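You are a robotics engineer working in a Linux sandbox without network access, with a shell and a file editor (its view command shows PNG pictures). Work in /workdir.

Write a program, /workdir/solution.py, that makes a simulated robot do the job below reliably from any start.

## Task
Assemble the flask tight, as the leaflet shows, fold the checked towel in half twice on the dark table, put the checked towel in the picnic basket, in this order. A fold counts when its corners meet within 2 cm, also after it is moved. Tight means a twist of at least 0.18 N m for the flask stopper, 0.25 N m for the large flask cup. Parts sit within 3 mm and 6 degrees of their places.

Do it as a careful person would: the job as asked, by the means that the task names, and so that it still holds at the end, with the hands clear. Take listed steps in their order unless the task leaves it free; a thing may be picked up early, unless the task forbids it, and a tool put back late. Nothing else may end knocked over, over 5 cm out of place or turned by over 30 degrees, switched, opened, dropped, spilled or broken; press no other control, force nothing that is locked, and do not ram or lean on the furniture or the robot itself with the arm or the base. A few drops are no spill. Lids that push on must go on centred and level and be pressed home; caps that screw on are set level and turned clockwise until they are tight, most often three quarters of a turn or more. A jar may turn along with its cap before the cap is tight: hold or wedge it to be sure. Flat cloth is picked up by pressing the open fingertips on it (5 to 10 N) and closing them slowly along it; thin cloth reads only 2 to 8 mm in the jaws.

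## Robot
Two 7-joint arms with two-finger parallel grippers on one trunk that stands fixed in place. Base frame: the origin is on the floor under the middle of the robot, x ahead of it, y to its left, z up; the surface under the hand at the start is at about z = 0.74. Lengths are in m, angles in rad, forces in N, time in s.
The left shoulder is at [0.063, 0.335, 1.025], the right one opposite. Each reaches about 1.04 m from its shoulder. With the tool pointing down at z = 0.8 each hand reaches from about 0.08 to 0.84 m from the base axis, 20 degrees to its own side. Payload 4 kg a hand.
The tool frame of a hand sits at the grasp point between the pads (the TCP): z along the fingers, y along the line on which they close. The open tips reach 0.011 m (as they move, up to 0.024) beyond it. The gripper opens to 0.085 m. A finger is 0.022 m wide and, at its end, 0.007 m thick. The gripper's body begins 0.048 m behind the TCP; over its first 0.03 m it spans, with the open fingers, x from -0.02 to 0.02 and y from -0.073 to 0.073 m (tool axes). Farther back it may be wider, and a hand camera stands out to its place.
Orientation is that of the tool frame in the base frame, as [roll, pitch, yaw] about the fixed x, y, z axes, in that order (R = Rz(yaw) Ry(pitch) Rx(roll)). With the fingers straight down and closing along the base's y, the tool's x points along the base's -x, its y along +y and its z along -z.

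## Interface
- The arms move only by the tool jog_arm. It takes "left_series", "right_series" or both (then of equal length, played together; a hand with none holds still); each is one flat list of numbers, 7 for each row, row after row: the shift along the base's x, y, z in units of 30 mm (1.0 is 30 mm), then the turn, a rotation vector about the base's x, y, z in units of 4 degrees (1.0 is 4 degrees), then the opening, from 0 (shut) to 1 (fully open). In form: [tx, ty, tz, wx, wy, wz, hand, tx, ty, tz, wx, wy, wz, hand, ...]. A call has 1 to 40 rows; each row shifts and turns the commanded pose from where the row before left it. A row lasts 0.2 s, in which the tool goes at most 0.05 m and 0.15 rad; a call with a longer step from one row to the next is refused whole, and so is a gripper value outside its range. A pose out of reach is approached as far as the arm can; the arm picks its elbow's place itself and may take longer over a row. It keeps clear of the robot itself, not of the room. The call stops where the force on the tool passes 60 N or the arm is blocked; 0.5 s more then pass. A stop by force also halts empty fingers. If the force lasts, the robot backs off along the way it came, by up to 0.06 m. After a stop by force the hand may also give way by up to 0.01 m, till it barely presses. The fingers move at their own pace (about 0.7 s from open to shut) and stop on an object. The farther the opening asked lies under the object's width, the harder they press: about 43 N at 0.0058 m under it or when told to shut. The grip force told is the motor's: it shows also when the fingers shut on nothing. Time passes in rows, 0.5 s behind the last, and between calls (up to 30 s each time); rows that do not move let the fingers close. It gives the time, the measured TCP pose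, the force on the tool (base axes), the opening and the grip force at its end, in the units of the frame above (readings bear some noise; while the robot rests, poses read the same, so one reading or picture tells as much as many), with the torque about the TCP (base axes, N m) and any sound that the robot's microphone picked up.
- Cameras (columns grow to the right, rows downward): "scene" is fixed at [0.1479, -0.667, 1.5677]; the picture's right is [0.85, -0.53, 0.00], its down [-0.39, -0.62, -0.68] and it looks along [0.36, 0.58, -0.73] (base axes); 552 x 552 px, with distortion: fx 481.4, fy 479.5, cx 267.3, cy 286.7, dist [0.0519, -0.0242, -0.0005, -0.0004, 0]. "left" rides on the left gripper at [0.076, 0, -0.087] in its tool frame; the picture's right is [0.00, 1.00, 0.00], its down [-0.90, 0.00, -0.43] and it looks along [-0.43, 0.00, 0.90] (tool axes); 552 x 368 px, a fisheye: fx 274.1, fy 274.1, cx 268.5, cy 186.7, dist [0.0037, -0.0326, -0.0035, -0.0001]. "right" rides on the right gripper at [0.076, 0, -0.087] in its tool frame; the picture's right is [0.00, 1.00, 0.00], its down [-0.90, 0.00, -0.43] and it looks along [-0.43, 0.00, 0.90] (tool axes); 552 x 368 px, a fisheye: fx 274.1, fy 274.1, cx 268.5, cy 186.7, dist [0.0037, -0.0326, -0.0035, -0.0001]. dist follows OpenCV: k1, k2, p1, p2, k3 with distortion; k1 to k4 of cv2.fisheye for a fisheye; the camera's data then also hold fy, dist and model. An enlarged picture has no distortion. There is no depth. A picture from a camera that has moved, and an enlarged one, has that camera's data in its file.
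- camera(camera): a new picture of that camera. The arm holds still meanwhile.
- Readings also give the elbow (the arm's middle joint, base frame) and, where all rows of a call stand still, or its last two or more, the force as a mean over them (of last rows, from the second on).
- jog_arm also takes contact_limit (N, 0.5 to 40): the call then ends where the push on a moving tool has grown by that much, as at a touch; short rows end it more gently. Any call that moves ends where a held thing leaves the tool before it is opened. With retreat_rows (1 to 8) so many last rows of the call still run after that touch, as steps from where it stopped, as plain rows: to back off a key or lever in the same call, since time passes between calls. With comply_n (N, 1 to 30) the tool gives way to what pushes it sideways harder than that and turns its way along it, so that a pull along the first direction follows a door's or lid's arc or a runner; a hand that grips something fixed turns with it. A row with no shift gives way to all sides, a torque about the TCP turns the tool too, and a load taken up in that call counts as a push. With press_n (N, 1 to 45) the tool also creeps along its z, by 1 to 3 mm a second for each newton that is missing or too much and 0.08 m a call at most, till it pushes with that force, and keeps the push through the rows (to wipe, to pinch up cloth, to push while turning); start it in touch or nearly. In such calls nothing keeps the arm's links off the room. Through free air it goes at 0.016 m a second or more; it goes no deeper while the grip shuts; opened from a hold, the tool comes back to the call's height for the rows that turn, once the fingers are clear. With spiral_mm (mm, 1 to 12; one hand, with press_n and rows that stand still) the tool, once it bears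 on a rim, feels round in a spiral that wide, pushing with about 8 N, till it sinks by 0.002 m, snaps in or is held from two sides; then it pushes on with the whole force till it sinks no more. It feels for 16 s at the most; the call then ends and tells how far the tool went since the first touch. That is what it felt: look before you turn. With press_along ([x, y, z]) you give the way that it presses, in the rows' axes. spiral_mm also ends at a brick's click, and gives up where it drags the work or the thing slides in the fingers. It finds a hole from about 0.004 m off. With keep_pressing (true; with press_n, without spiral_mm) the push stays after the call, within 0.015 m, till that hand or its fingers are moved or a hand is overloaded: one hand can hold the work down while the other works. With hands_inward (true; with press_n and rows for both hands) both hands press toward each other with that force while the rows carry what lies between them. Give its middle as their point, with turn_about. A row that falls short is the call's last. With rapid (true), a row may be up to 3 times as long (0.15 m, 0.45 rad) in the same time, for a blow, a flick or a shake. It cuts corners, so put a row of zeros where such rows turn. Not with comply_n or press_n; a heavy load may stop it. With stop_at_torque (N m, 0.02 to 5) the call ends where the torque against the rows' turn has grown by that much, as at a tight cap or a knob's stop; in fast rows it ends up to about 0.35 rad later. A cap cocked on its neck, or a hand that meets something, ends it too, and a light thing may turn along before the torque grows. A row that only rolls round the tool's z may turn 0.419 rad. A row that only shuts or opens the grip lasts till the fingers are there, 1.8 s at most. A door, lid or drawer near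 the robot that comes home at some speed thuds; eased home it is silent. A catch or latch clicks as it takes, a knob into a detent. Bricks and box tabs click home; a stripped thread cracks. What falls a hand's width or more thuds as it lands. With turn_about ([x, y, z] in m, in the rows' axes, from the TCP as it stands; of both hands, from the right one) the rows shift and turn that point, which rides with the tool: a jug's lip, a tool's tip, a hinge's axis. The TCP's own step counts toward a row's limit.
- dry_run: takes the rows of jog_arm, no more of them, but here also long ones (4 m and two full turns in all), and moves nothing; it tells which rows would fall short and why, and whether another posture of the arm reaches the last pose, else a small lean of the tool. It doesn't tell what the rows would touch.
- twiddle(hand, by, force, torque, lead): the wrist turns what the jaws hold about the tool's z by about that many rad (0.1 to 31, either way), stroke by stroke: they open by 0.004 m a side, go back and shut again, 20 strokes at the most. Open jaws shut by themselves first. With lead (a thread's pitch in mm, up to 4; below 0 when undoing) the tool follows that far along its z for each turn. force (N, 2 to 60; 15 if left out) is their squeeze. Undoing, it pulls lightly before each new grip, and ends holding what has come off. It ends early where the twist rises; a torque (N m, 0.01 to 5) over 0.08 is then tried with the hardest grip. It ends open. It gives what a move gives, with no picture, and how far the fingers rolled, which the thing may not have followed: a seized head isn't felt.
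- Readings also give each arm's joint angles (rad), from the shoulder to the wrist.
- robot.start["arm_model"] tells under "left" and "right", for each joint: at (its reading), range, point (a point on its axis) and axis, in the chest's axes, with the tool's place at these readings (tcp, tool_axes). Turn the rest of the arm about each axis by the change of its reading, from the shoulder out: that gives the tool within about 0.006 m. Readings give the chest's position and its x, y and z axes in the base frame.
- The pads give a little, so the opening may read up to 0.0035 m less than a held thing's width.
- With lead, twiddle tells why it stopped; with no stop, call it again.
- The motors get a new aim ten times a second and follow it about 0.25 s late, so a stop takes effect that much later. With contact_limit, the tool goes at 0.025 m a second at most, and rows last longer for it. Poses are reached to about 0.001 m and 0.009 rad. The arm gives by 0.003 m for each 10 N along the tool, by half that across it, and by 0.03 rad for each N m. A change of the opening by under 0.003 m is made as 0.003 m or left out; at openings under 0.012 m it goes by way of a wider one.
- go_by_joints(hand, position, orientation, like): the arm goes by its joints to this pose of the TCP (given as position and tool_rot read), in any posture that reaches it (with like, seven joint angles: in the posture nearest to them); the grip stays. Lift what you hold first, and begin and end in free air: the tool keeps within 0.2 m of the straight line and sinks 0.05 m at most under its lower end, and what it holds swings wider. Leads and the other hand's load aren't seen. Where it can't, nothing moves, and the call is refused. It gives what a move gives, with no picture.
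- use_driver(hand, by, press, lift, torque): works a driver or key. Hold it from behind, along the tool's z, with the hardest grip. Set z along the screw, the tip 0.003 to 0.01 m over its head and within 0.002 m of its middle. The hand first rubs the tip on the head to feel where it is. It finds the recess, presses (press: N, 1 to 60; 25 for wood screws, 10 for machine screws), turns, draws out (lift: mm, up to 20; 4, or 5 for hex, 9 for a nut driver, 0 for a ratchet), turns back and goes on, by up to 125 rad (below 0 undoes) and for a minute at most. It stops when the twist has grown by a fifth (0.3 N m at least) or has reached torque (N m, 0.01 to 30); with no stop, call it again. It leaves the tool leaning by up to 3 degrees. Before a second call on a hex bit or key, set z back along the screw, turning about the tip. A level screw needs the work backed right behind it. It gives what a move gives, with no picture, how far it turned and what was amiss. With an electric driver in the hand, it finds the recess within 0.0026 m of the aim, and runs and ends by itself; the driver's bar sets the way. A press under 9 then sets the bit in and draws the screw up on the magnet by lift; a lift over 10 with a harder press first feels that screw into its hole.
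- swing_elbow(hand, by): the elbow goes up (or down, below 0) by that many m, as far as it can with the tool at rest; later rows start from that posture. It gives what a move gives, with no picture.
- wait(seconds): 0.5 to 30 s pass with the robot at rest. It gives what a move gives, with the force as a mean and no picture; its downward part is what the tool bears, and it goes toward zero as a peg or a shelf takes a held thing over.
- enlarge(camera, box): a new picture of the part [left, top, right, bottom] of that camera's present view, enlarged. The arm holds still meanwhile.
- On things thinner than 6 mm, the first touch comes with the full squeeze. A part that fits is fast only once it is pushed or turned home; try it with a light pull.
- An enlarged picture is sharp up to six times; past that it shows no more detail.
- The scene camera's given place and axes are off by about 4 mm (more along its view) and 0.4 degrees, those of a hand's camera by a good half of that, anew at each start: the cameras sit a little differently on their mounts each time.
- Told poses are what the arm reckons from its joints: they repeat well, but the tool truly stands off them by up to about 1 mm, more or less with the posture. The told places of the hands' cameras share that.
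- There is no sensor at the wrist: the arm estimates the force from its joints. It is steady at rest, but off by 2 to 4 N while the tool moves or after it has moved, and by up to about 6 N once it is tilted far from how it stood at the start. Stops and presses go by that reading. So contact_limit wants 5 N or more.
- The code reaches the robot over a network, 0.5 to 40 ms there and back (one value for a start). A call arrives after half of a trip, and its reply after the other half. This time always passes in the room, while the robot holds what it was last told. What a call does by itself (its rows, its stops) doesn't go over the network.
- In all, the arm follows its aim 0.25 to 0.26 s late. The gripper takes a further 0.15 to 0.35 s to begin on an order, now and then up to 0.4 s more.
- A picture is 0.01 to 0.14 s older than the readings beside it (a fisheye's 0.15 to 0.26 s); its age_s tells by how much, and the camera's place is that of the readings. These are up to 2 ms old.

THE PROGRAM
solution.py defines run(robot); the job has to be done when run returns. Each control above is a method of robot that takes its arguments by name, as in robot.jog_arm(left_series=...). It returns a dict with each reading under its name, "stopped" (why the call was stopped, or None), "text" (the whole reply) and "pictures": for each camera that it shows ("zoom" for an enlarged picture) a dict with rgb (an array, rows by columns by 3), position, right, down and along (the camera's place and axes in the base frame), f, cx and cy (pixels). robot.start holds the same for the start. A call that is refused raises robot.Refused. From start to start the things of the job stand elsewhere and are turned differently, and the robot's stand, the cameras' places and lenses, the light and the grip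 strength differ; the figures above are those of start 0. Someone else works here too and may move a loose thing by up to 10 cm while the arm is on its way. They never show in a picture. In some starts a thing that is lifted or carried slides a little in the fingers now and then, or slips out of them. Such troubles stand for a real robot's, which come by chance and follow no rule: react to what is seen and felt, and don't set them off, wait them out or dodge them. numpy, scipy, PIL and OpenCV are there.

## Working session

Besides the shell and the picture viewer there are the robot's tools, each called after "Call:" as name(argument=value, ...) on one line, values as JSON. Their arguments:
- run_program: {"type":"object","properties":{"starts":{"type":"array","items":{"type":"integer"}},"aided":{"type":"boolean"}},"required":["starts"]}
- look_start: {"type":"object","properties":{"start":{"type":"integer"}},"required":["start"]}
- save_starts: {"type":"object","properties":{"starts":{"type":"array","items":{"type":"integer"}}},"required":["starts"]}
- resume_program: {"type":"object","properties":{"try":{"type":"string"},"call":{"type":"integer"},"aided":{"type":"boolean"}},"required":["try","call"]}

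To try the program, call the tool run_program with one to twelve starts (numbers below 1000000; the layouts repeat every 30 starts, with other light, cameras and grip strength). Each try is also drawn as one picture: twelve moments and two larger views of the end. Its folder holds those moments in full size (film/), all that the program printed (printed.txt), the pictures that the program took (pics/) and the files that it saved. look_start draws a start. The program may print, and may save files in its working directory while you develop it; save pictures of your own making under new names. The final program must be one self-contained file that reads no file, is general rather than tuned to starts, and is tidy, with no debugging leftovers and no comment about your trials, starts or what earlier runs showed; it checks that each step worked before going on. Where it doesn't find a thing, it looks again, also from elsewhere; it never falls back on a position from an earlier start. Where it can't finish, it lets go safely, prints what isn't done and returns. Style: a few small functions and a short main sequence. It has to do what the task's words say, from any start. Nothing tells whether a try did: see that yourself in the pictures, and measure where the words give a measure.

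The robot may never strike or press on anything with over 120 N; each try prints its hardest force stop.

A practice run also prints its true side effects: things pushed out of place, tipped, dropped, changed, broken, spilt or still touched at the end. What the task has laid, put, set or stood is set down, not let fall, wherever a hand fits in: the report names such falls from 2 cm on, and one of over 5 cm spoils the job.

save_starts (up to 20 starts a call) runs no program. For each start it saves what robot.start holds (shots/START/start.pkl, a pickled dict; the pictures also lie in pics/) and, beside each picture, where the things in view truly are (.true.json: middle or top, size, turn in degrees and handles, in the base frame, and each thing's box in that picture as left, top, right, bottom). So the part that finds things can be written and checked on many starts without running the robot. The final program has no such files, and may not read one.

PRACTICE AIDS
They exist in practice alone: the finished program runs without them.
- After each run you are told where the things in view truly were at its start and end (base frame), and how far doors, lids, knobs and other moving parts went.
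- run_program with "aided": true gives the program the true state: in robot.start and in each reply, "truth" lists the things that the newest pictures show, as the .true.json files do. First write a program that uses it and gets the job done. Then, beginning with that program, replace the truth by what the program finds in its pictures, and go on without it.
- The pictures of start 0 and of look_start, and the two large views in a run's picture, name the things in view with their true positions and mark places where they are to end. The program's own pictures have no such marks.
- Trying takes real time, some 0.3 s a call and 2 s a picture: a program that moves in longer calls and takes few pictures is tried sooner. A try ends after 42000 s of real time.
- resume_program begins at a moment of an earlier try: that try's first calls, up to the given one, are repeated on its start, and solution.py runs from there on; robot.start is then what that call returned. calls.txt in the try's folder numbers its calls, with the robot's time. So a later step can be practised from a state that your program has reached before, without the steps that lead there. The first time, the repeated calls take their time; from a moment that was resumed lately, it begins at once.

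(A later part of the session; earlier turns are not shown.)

```bash
cd /workdir && cat src/f_towel.py; cat dev/dbg.py; cat dev/cloth.py; cat dev/x16.py; cat dev/x3.py; cat dev/x17.py; cat dev/brief.py
```

```text
# ---------------------------------------------------------------- spreading, folding and packing the towel

DEPTH = 0.061                               # how far inside its hems a stack is scooped


def lies_flat(outline):
    """Whether the towel lies open with clean near corners; the far hem may be turned back."""
    ahead, left = outline.ahead, outline.left
    hem = outline.edge(outline.centre, -ahead)
    widths = [length(outline.edge(hem + depth * ahead, left) - outline.edge(hem + depth * ahead, -left))
              for depth in (0.04, 0.13, 0.21)]
    depths = [length(outline.edge(outline.centre + out * left, ahead) - outline.edge(outline.centre + out * left, -ahead))
              for out in (-0.18, 0, 0.18)]
    log("    widths", np.round(widths, 3), "depths", np.round(depths, 3), [round(1000 * outline.corner_gap(side)) for side in (1, -1)])
    return (all(abs(width - LONG) < 0.012 for width in widths) and all(0.255 < depth < SHORT + 0.012 for depth in depths)
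            and all(outline.corner_gap(side) < 0.011 for side in (1, -1)))


def hem_poses(arms, table, outline, first, second):
    """Poses in which the hands pinch the towel at two vertices, the left one's first; None if they can't.
    Jaws that close across a hem crease it, so they close along whatever may be a short hem if they can."""
    axis, inward = ABREAST + wrap(bearing(second - first) - ABREAST), outline.inward(first, second)
    places = [outline.inside(vertex + 0.006 * inward, 0.015) for vertex in (first, second)]
    across, along = (axis, axis + np.pi), (axis + np.pi / 2,) * 2
    for yaws, pitch in ((across if length(second - first) > SHORT + 0.035 else along, 0), (across, 0.35)):
        poses = {arm: stance(arm, table, at(xy, 0), yaw, pitch) for arm, xy, yaw in zip(arms, places, yaws)}
        if (all(pose is not None and length(pose[1][1:]) < 0.55 for pose in poses.values())
                and length(places[1] - places[0]) > 0.18 and arms_gap(poses) > 0.17):
            return poses
    return None


def best_poses(arms, table, outline, luck):
    """Poses for both hands at the ends of a long hem, or what comes nearest to that; None if there are none."""
    def merit(first, second):
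        aslant = abs(wrap(bearing(second - first) - ABREAST))
        return outline.hem_likeness(first, second) - 2 * (first[0] + second[0]) - 0.1 * aslant + luck()

    pairs = [(first, second) for first in outline.vertices for second in outline.vertices
             if length(first - second) > 0.2 and first[1] - second[1] > -0.2 * length(first - second)]
    pairs.sort(key=lambda pair: -merit(*pair))
    return next(filter(None, (hem_poses(arms, table, outline, *pair) for pair in pairs[:12])), None)


def spread_once(arms, table, zone, outline, luck):
    """Lay the towel out anew with both hands or, if it is too small a heap for that, pinch it with one."""
    poses = best_poses(arms, table, outline, luck)
    if poses is None:
        tip = max(outline.vertices, key=lambda vertex: outline.corner_likeness(vertex) + luck())
        xy = outline.inside(tip, 0.02)
        arm, other = sorted(arms, key=lambda arm: length(xy - arm.shoulder[:2]))
        rest(other, table)
        poses = {arm: stance(arm, table, at(xy, 0), bearing(xy - arm.shoulder[:2]))}
    mark([pose[0] for pose in poses.values() if pose])
    approach(poses)
    pinch(poses)
    if len(poses) == 2:
        carrier = Carrier(arms, table)
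        carrier.stretch(zone)
        carrier.lay(zone.y, SHORT, zone.far - 0.035)
        release(arms)


def shed(arms, table, zone):
    """If a hand still holds the towel, lay it out with that hand; end with both hands open."""
    keeper = holding(arms)[-1:]
    release([arm for arm in arms if arm not in keeper and arm.width == 0], BITE)
    for arm in keeper:
        trail(arm, arms[arms[0] is arm], table, zone)


def spread_out(arms, table, zone):
    """Lay the towel out again and again till it lies flat; returns its outline then."""
    dice = np.random.default_rng(0)
    for done in range(12):
        try:
            outline = see_towel(arms, table, zone)
            if lies_flat(outline):
                return outline
            spread_once(arms, table, zone, outline, lambda: 0.04 * done * dice.normal())
        except Mishap as mishap:
            print(f"{mishap}; trying again")
            log("MISHAP", mishap)
        shed(arms, table, zone)
    raise Failure("the towel would not lie flat")


def fold_lengthwise(arms, table, zone, outline):
    """Pinch both ends of the long middle line, so that the halves hang together, and lay them down."""
    poses = {}
    for arm, side in zip(arms, (outline.left, -outline.left)):
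        middle = outline.edge(outline.centre + 0.17 * side, -outline.ahead) + SHORT / 2 * outline.ahead
        poses[arm] = stance(arm, table, at(outline.edge(middle, side) - 0.014 * side, 0), bearing(-side))
    approach(poses)
    pinch(poses, 0.041)
    carrier = Carrier(arms, table)
    carrier.carry([(carrier.middle, SHORT / 2 + 0.01, carrier.axis)])
    carrier.lay(zone.y, SHORT / 2, np.clip(0.56, table.front + 0.205, zone.far - 0.07), 0.012)
    release(arms)


def stroke(arm, table, anchor, outward, side, widths, tilts):
    """Press down and work the jaws so that the inner finger stays at the anchor and the other slides."""
    poses = []
    for width, tilt in zip(widths, tilts):
        attitude = np.array([wrap(bearing(outward) + side * np.pi / 2), 0, side * tilt])
        inner_tip = tool_axes(attitude) @ [0, -side * width / 2, tip_reach(width)]
        poses.append((at(anchor, 0.01) - inner_tip, attitude))
    if not all(arm.reaches(*pose, 0.003) for pose in poses):
        raise Mishap("the towel is out of reach")
    arm.width = widths[0]
    follow({arm: [(poses[0][0] + height * UP, poses[0][1]) for height in (0.04, 0.015, 0)]}, pause=2)
    rows = arm.rows(poses[:1] * 5 + poses + poses[-1:] * 2, [widths[0]] * 5 + [*widths] + [widths[-1]] * 2)
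    arm.call("jog_arm", **{f"{arm.side}_series": rows}, press_n=6, press_along=[0, 0, -1])
    arm.width = widths[-1]
    arm.resync()
    st([arm], "stroked")


def scoop(arm, table, edge, outward, layers, side):
    """Take a stack by its hems: one finger stays just over it, the other slides along the table and pushes them up."""
    widths = np.append(np.arange(DEPTH + 0.012, 0.002, -0.004), 0)
    tilts = np.arcsin((0.0011 * layers + 0.0006) / (np.maximum(widths, 0.002 * layers) + 0.007))
    yaw = wrap(bearing(outward) + side * np.pi / 2)
    approach({arm: stance(arm, table, at(edge - DEPTH / 2 * outward, 0), yaw)})
    stroke(arm, table, edge - DEPTH * outward, outward, side, widths, tilts)
    return yaw


def fold_across(arms, table, zone, outline):
    """Lift the strip by its short middle line, turn it in the air and lay it with its corners toward the robot."""
    far, near = arms
    ahead, pitches, yaw = outline.ahead, (-0.1, V.get("pitch", 0.5)), bearing(outline.ahead)
    middle = np.mean([outline.edge(outline.centre + 0.04 * ahead, end) for end in (outline.left, -outline.left)], 0)
    fold, hems = outline.edge(middle, ahead) - 0.014 * ahead, outline.edge(middle, -ahead)
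    poses = {far: stance(far, table, at(fold, 0), yaw, pitches[0]),
             near: stance(near, table, at(hems - 0.02 * ahead, 0.03), yaw, pitches[1])}
    approach(poses)
    pinch({far: poses[far]}, 0.046, 0.003)
    follow({far: [stance(far, table, at(fold + out * ahead, height), yaw, pitches[0])
                  for out, height in ((0, 0.1), (0.018, 0.035))]}, step=0.02)
    near.width = 0.07
    follow({near: [stance(near, table, at(hems + inset * ahead, height), yaw, pitches[1])
                   for inset, height in ((0.02, 0.075), (0.038, V.get("low", 0.024)))]}, step=0.02, pause=1)
    peek(near, "astride", r=0.07); rel(arms, "astride"); log("     centre", middle, ahead, [a.attitude for a in arms])
    for again in range(V.get("again", 2), -1, -1):
        near.grip(0)
        st(arms, "clamped")
        if near.opening < 0.0042 or not again:
            break
        near.grip(0.04)
        peek(near, "reopened", r=0.07)
    carrier = Carrier(arms, table)
    carrier.pitches = pitches[0], 0.33
    carrier.carry([(carrier.middle, LONG / 2 + 0.01, axis) for axis in (carrier.axis, ABREAST)], step=0.025, pause=4)
    rel(arms, "turned"); st(arms, "hang"); log("     F", [a.read("ft_force") for a in arms], carrier.span)
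    V["watch"] = True
    carrier.lay(zone.y, LONG / 2, table.front + 0.225, 0.008)
    V["watch"] = False
    release(arms)


def basket_way(arm, table, basket):
    """Poses that draw the hanging towel over the basket's near rim and along its floor."""
    centre, angle = basket
    return [stance(arm, table, at(centre + along * heading(angle), height), angle - np.pi / 2, 0, -roll)
            for along, height, roll in ((-0.175, 0.27, 0), (-0.175, 0.2, 0), (-0.12, 0.18, 0), (-0.03, 0.11, 0.1),
                                        (0.025, 0.05, 0.3), (0.05, 0.02, 0.4))]


def pack(arms, table, outline, basket):
    """Take the folded towel by the middle of its open end and lay it in the basket."""
    left, right = arms
    rest(left, table)
    yaw = scoop(right, table, outline.edge(outline.centre, -outline.ahead), -outline.ahead, 4, -1)
    tips = tips_of(right)[:2]
    follow({right: [stance(right, table, at(tips + back * outline.ahead, height), yaw)
                    for back, height in ((0.005, 0.04), (0.06, 0.14), (0.13, 0.21), (0.13, 0.27))]}, pause=2)
    rel([right], "lifted")
    way = basket_way(right, table, basket)
    follow({right: way[:2]}, pause=2)
    follow({right: way[2:]}, step=0.02)
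    release([right], 0.03)


import json, time
np.set_printoptions(precision=4, suppress=True, linewidth=200)
def log(*a):
    with open('log.txt','a') as f: print(*[round(float(v),4) if isinstance(v,(float,np.floating)) else v for v in a],file=f)
def show(a,tag):
    L=a.readings; h=a.side
    log(f'  {tag} {h[0]} t',L['clock'],np.round(a.position,4),np.round(a.attitude,2),'F',L[h+'_ft_force'],'T',L[h+'_ft_torque'],'op',L[h+'_opening'],L[h+'_finger_force'])
    for l in L['text'].split('\n'):
        if not l.startswith(('clock','left_','right_','chest','left joints','right joints')): log('      >',l[:200])
def tru(a,n):
    for t in a.readings.get('truth',[]):
        if t['name']==n: return {k:v for k,v in t.items() if k not in('name','size','box','corners')}
_call=Arm.call
def _logged(self,control,**k):
    r=_call(self,control,**k)
    if control in('jog_arm','go_by_joints') and (r['stopped'] or 'out of reach' in r['text']) and 'contact_limit' not in k:
        log('   !!',r['clock'],[l[:130] for l in r['text'].split('\n') if not l.startswith(('clock','left_','right_','chest','left joints','right joints'))][-1:],*([[r[h+k] for k in('_elbow','_position','_joint angles')] for h in('left','right')] if 'blocked' in r['text'] else []))
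    return r
Arm.call=_logged

import time as _t, pickle
T0=_t.time()
def tw(a,tag=''):
    t=tru(a,'checked towel')
    if t is None: log(tag,'no truth'); return None
    c=np.array(t['own_corners']); log(tag,'t',a.readings['clock'],'real',round(_t.time()-T0),str(np.round((c-[0,0,TABLE])*1000).astype(int).tolist()).replace(' ',''),'open',t['lies_open'],{k:v for k,v in t.items() if k not in('centre','own_corners','lies_open','top_z')} or ''); return c
def scene(a,tag=''):
    a.call('camera',camera='scene'); return tw(a,tag)
def arms_of(robot):
    R=dict(robot.start); return Arm(robot,'left',R),Arm(robot,'right',R)
def which(a):
    a.call('camera',camera='scene'); b=tru(a,'picnic basket')['top']
    return min(LAYOUTS,key=lambda s:length(np.array(LAYOUTS[s]['basket'][:2])-b[:2]))
def true_table(s):
    Y=LAYOUTS[s]; cx,cy=Y['table']; t=Table.__new__(Table); t.grid=g=Grid((0.1,-1.1),(1.05,0.95),0.005); x,y=np.moveaxis(g.xy,-1,0)
    t.front,t.back=cx-0.25,cx+0.25; t.top=(abs(x-cx)<0.25)&(abs(y-cy)<1)
    t.tall=(x>Y['leaf'][0]-0.0725)&(abs(y-Y['leaf'][1])<0.21)|(x>cx+0.08)&(y>cy+0.2)
    b=Y['basket']; t.clutter=t.tall|(y>cy+0.11)
    t.to_tall,t.to_clutter=t.distances(t.tall),t.distances(t.clutter); t.things={}
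    depth=Y['leaf'][0]-0.0725-t.front
    zone=Zone(t.front+min(depth,0.357),float(np.clip(0,b[1]+0.125+0.26,cy+0.11-0.3)))
    return t,zone
def prelude(arms):
    """set the loose parts down along the back of the table, by their true places"""
    s=which(arms[0]); Y=LAYOUTS[s]; cx,cy=Y['table']; table,zone=true_table(s); log('layout',s,Y['table'],zone)
    play({a:a.line([0.42,a.aim[1],1.15]) for a in arms})
    for a in arms: a.swing(*rest_pose(a))
    byname={p.name:p for p in (FLASK,*PARTS)}; gone=set()
    def update():
        for n,p in byname.items():
            t=tru(arms[0],n)
            if t and n not in gone: table.things[n]=Thing(np.array(t['centre'][:2]),p)
    for n,xy in Y['parts'].items(): table.things[n]=Thing(np.array(xy),byname[n])
    arms[0].call('camera',camera='scene'); update()
    global locate
    def locate(arm,table,name):
        arm.picture(); update(); return table.things[name].xy
    inside=lambda xy:(xy[...,0]<table.front+0.38)&(xy[...,1]<zone.y+0.4)
    for k in range(14):
        todo=[n for n,t in table.things.items() if inside(t.xy)]
        if not todo: break
        n=min(todo,key=lambda n:-table.things[n].xy[1]-0.3*(n==FLASK.name))
        xy=table.grid.xy[::2,::2].reshape(-1,2); xy=xy[~inside(xy)&(table.grid.lookup(table.to_clutter,xy)>0.03)&(xy[:,0]<table.back-0.03)&(xy[:,0]>table.front+0.03)&(table.apart(xy,[n])>0.068)]
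        xy=xy[np.argsort(-xy[:,0]-0.3*xy[:,1])]
        try: move(arms,table,n,xy)
        except Failure as f:
            log('prelude',f)
            for a in arms:
                if a.load: a.go(at([table.front-0.06,a.aim[1]],0.2),(0,0,0)); let_go(a)
            if not isinstance(f,Mishap): table.things.pop(n,None); gone.add(n)
            else: arms[0].picture(); update()
    for a in arms: rest(a,table)
    log('prelude done',arms[0].readings['clock'],round(_t.time()-T0),{n:t.xy for n,t in table.things.items()})
    return s,table,zone
PK=[]
def keep(v,tag,c=None):
    im=np.ascontiguousarray(v['rgb'][...,::-1]); s=300/max(im.shape[:2]); im=cv2.resize(im,None,fx=s,fy=s,interpolation=cv2.INTER_AREA); o=np.zeros((300,300,3),np.uint8); o[:im.shape[0],:im.shape[1]]=im
    if c is not None:
        for k,q in enumerate(project(v,c)*s):
            if np.all(np.abs(q)<1000): cv2.circle(o,(int(q[0]),int(q[1])),4,(255,0,0),1); cv2.putText(o,str(k),(int(q[0])+5,int(q[1])),0,0.45,(255,0,0),1)
    cv2.putText(o,tag,(3,14),0,0.5,(0,255,0),1); PK.append(o)
    t=PK+[o*0]*(-len(PK)%4); cv2.imwrite('peek.png',np.vstack([np.hstack(t[i:i+4]) for i in range(0,len(t),4)]))
def corners(a):
    t=tru(a,'checked towel'); return None if t is None else np.array(t['own_corners'])
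def peek(a,tag,p=None,r=0.045):
    v=a.close_up(tips_of(a) if p is None else p,r); keep(v,tag+' '+a.side[0],corners(a))
def peek_scene(a,tag,p,r=0.3):
    cam=a.call('camera',camera='scene')['pictures']['scene']; c=corners(a); q=project(cam,p); w=r*cam['f']/length(p-cam['position'])
    v=a.call('enlarge',camera='scene',box=[int(x) for x in np.clip([q[0]-w,q[1]-w,q[0]+w,q[1]+w],0,552)])['pictures']['zoom']; keep(v,tag,c)

V={}; N=[0]
def rel(arms,tag): return scene(list(arms)[0],'   '+tag)
def st(arms,tag): log('   ',tag,*[f"{a.side[0]} {1000*a.opening:.1f}/{float(a.read('finger_force')):.0f}" for a in arms])
def draw(views,o,c=None):
    g=o.grid; P=g.level(0.003); im=np.where((g.xy[...,1]>o.centre[1])[...,None],sample(views[0],P),sample(views[1],P))[...,::-1].astype(np.uint8)
    im[o.mask&~morph(o.mask,cv2.MORPH_ERODE,1)]=(0,255,0); im=im[::-1,::-1].copy(); px=lambda p:tuple(int(v) for v in (np.array(g.shape)-1-(p[:2]-g.low)/g.pitch)[::-1])
    for p in o.vertices: cv2.circle(im,px(p),2,(0,0,255),-1)
    for k,p in enumerate([] if c is None else c): cv2.circle(im,px(p),3,(255,0,0),1); cv2.putText(im,str(k),(px(p)[0]+5,px(p)[1]),0,0.4,(255,0,0),1)
    m=int(np.clip(px(o.centre)[0],150,im.shape[1]-150)); V['grid']=g,m; return im[20:240,m-150:m+150].copy()
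def record(arms,views,table,zone,o):
    c=corners(arms[1]); tw(arms[1],'SIGHT %d size %s area %.3f miss %s'%(N[0],np.round(o.size*1000),o.area/LONG/SHORT,[round(1000*o.corner_gap(b)) for b in (1,-1)]))
    pickle.dump((views,c,V.get('layout'),tuple(zone)),open('sight%d.pkl'%N[0],'wb')); cv2.imwrite('sight%d.png'%N[0],draw(views,o,c)); N[0]+=1
def mark(points):
    f='sight%d.png'%(N[0]-1); im=cv2.imread(f); g,m=V['grid']
    for p in points:
        q=(np.array(g.shape)-1-(p[:2]-g.low)/g.pitch)[::-1]-[m-150,20]; cv2.drawMarker(im,(int(q[0]),int(q[1])),(255,0,255),cv2.MARKER_TILTED_CROSS,8,2)
    cv2.imwrite(f,im)
def resumed(robot):
    arms=arms_of(robot); s=which(arms[0]); table,zone=true_table(s); V['layout']=s; return arms,s,table,zone
def gaps(a):
    c=scene(a,'RESULT'); d=c[:,None]-c; log('   max gap xy %.0f xyz %.0f'%(1000*length(d[...,:2]).max(),1000*length(d).max()),'pairs',[round(1000*length(c[i]-c[j])) for i,j in((0,3),(1,2),(0,1),(3,2))])
def run(robot):
    arms=L,R=arms_of(robot); s,table,zone=prelude(arms); V['layout']=s; b=LAYOUTS[s]['basket']
    try:
        o=spread_out(arms,table,zone)
        fold_lengthwise(arms,table,zone,o); o=see_towel(arms,table,zone); gaps(L)
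        fold_across(arms,table,zone,o); o=see_towel(arms,table,zone); gaps(L)
        pack(arms,table,o,(np.array(b[:2]),np.radians(b[2]+90))); rest(R,table); gaps(L); peek_scene(L,'end',at(b[:2],0),0.2)
    except Failure as f: log('FAILED',f)

def run(robot):
    R=dict(robot.start); arms=(Arm(robot,'left',R),Arm(robot,'right',R))
    try:
        views=survey(arms); table=Table(views)
        arms=assemble(arms,table,views)
        locate(arms[0],table,FLASK.name)
        rest(arms[0],table); robot.camera(camera='scene')
    except Failure as f:
        print('FAILED',f); log('FAILED',f); show(arms[0],'end'); show(arms[1],'end')
def run(robot):
    arms=arms_of(robot); views=survey(arms); pickle.dump(views,open('survey.pkl','wb'))
import glob,sys,re
n=sys.argv[1]
for d in sorted(glob.glob(f'/workdir/runs/{n}_start*'),key=lambda d:int(d.split('start')[1])):
    out=[]
    for l in open(d+'/log.txt'):
        l=l.strip()
        if l.startswith('SIGHT'): m=re.match(r'SIGHT (\d+) .*area ([\d.]+).*open ([\d.]+)',l); out.append(f'[{m[1]}:{m[3][1:]}]' if m else '[?]')
        elif l.startswith('taut'): out.append('T'+l.split()[1][2:])
        elif l.startswith('lifted') and 't ' not in l[6:10]: out.append(','.join(x.split('/')[0] for x in l.split()[3::2]))
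        elif l.startswith(('clamped','stroked')): out.append(l[0].upper()+l.split()[-1])
        elif l.startswith('max gap'): out.append('GAP '+l.split('xyz ')[1].replace(' pairs ','').replace(' ',''))
        elif l.startswith(('MISHAP','FAILED','!!')): out.append('<'+l[:70]+'>')
    print(d.split('start')[1]+':',' '.join(out))
```

```bash
cd /workdir; cat dev/sv.py; cat dev/k.py; head -c 1500 dev/layouts.py; ls runs | tail -30; nproc; free -g
```

```text
import sys,glob,pickle,json,os
exec(open('/workdir/solution.py').read())
def surveys():
    out={}
    for f in sorted(glob.glob('/workdir/runs/*/survey.pkl')): out[f.split('/')[3].replace('_start',':')]=f
    for s in (21,22,29): out[f'017:{s}']=f'/workdir/runs/017_start{s}'
    return out
def get(f):
    if f.endswith('pkl'): return pickle.load(open(f,'rb'))
    vs=[]
    for p in sorted(glob.glob(f+'/pics/*.png'))[5:21]:
        c=json.load(open(p.replace('.png','.json')))
        for k in('position','right','down','along'): c[k]=np.array(c[k],float)
        c['rgb']=cv2.imread(p)[:,:,::-1].copy(); vs.append(c)
    return vs
def mosaic(views,g,h=0):
    P=g.level(h); w=np.array([in_view(v,P)*((v['position'][2]-P[...,2])/length(v['position']-P))**30 for v in views])
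    return (sum(sample(v,P)*130/wood_colour(v)[1]*k[...,None] for v,k in zip(views,w))/(w.sum(0)[...,None]+1e-12)).clip(0,255)[...,::-1].astype(np.uint8)
if __name__=='__main__':
  ims=[]
  for key,f in surveys().items():
    if sys.argv[1:] and key not in sys.argv[1:]: continue
    views=get(f); s=int(key.split(':')[1])%30; Y=LAYOUTS[s]; t=Table(views); out=[]; log=lambda *a:out.extend(a); b=find_basket(views); x=t.grid.xy[...,0]
    lf=t.tall&(abs(t.grid.xy[...,1]-Y['leaf'][1])<0.25)
    print(key,'front %.3f back %.3f'%(t.front-Y['table'][0]+0.25,t.back-Y['table'][0]-0.25),'foot',lf.any() and round(x[lf].min()-Y['leaf'][0],3),'basket',b and (np.round(b[0]-Y['basket'][:2],3),round(np.degrees(b[1])-90-Y['basket'][2])),*[np.round(o,3) for o in out[1:]])
    g=Grid((0.2,-1.05),(0.95,0.85),0.0033); im=mosaic(views,g)
    for m,c in((t.tall,(255,0,0)),(t.clutter,(0,255,0))):
        m=t.grid.lookup(m*1.0,g.xy)>0.5; im[m&~morph(m,cv2.MORPH_ERODE,1)]=c if c[0] else np.where(t.grid.lookup(t.tall*1.0,g.xy)[m&~morph(m,cv2.MORPH_ERODE,1)][:,None]>0.5,(255,0,0),c)
    im=im[::-1,::-1].copy(); cv2.putText(im,key,(2,12),0,0.45,(255,255,0),1); ims.append(im)
  ims+=[ims[0]*0]*(-len(ims)%3)
  cv2.imwrite('/tmp/m.png',np.vstack([np.hstack(ims[i:i+3]) for i in range(0,len(ims),3)]))
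exec(open('/workdir/solution.py').read())
def fake(side):
    a=Arm.__new__(Arm); a.side=side; a.winding=-1 if side=='left' else 1; a.shoulder=np.array([0.06,-0.33*a.winding,1.025]); return a
L,R=fake('left'),fake('right')
if __name__=='__main__':
  for s in range(30):
    table,zone=true_table(s); b=LAYOUTS[s]['basket']
    y=next((y for y in zone.y+np.arange(0,0.4,0.02) if clamp_pose(R,table,y-0.07)),None)
    try: w=np.round(basket_way(R,(np.array(b[:2]),np.radians(b[2]+90)))[0][1],2)
    except Failure as f: w=f
    print(s,round(table.front,2),round(zone.y,2),y and (round(y,2),clamp_pose(R,table,y-0.07)[1]),w)
LAYOUTS= {0: {'table': [0.63, 0.46], 'basket': [0.552, -0.383, -97.0], 'leaf': [0.81, -0.06], 'parts': {'tea flask': [0.455, 0.419], 'cork sleeve': [0.827, 0.21], 'grip band': [0.553, 0.471], 'shoulder ring': [0.58, 0.103], 'leaf infuser': [0.772, 0.399], 'stopper seal': [0.671, 0.438], 'small flask cup': [0.574, 0.295], 'flask stopper': [0.437, 0.157], 'large flask cup': [0.476, 0.258]}}, 1: {'table': [0.53, 0.16], 'basket': [0.5, -0.69, -90.0], 'leaf': [0.714, -0.353], 'parts': {'tea flask': [0.44, 0.211], 'cork sleeve': [0.559, 0.097], 'grip band': [0.665, 0.183], 'shoulder ring': [0.39, 0.114], 'leaf infuser': [0.386, -0.065], 'stopper seal': [0.5, -0.141], 'small flask cup': [0.373, -0.194], 'flask stopper': [0.64, -0.054], 'large flask cup': [0.544, -0.048]}}, 2: {'table': [0.58, 0.41], 'basket': [0.512, -0.433, -93.0], 'leaf': [0.757, -0.14], 'parts': {'tea flask': [0.514, 0.281], 'cork sleeve': [0.651, 0.192], 'grip band': [0.392, 0.292], 'shoulder ring': [0.513, 0.378], 'leaf infuser': [0.707, 0.432], 'stopper seal': [0.559, 0.093], 'small flask cup': [0.542, 0.171], 'flask stopper': [0.611, 0.275], 'large flask cup': [0.635, 0.383]}}, 3: {'table': [0.53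, 0.46], 'basket': [0.468, -0.342, -86.0], 'leaf': [0.714, -0.074], 'parts': {'tea flask': [0.535, 0.273], 'cork sleeve': [0.649, 0.305], 'grip band': [0.628, 0.193], 'shoulder ring': [0.503, 0.511], 'leaf infuser': [0.59, 0.445], 'stopper seal': [0.469, 0.398], 'small flask cup': [0.37, 0.303], 'flask stopper': [0.52050_start2
051_start2
052_start2
053_start2
054_start1
054_start10
054_start13
054_start16
054_start17
054_start18
054_start21
054_start22
054_start28
054_start29
054_start3
054_start5
055_start30
055_start31
055_start32
055_start33
055_start34
055_start35
055_start36
055_start37
055_start38
055_start39
056_start16
056_start32
056_start33
056_start38
2
               total        used        free      shared  buff/cache   available
Mem:               3           0           3           0           0           3
Swap:              0           0           0
```

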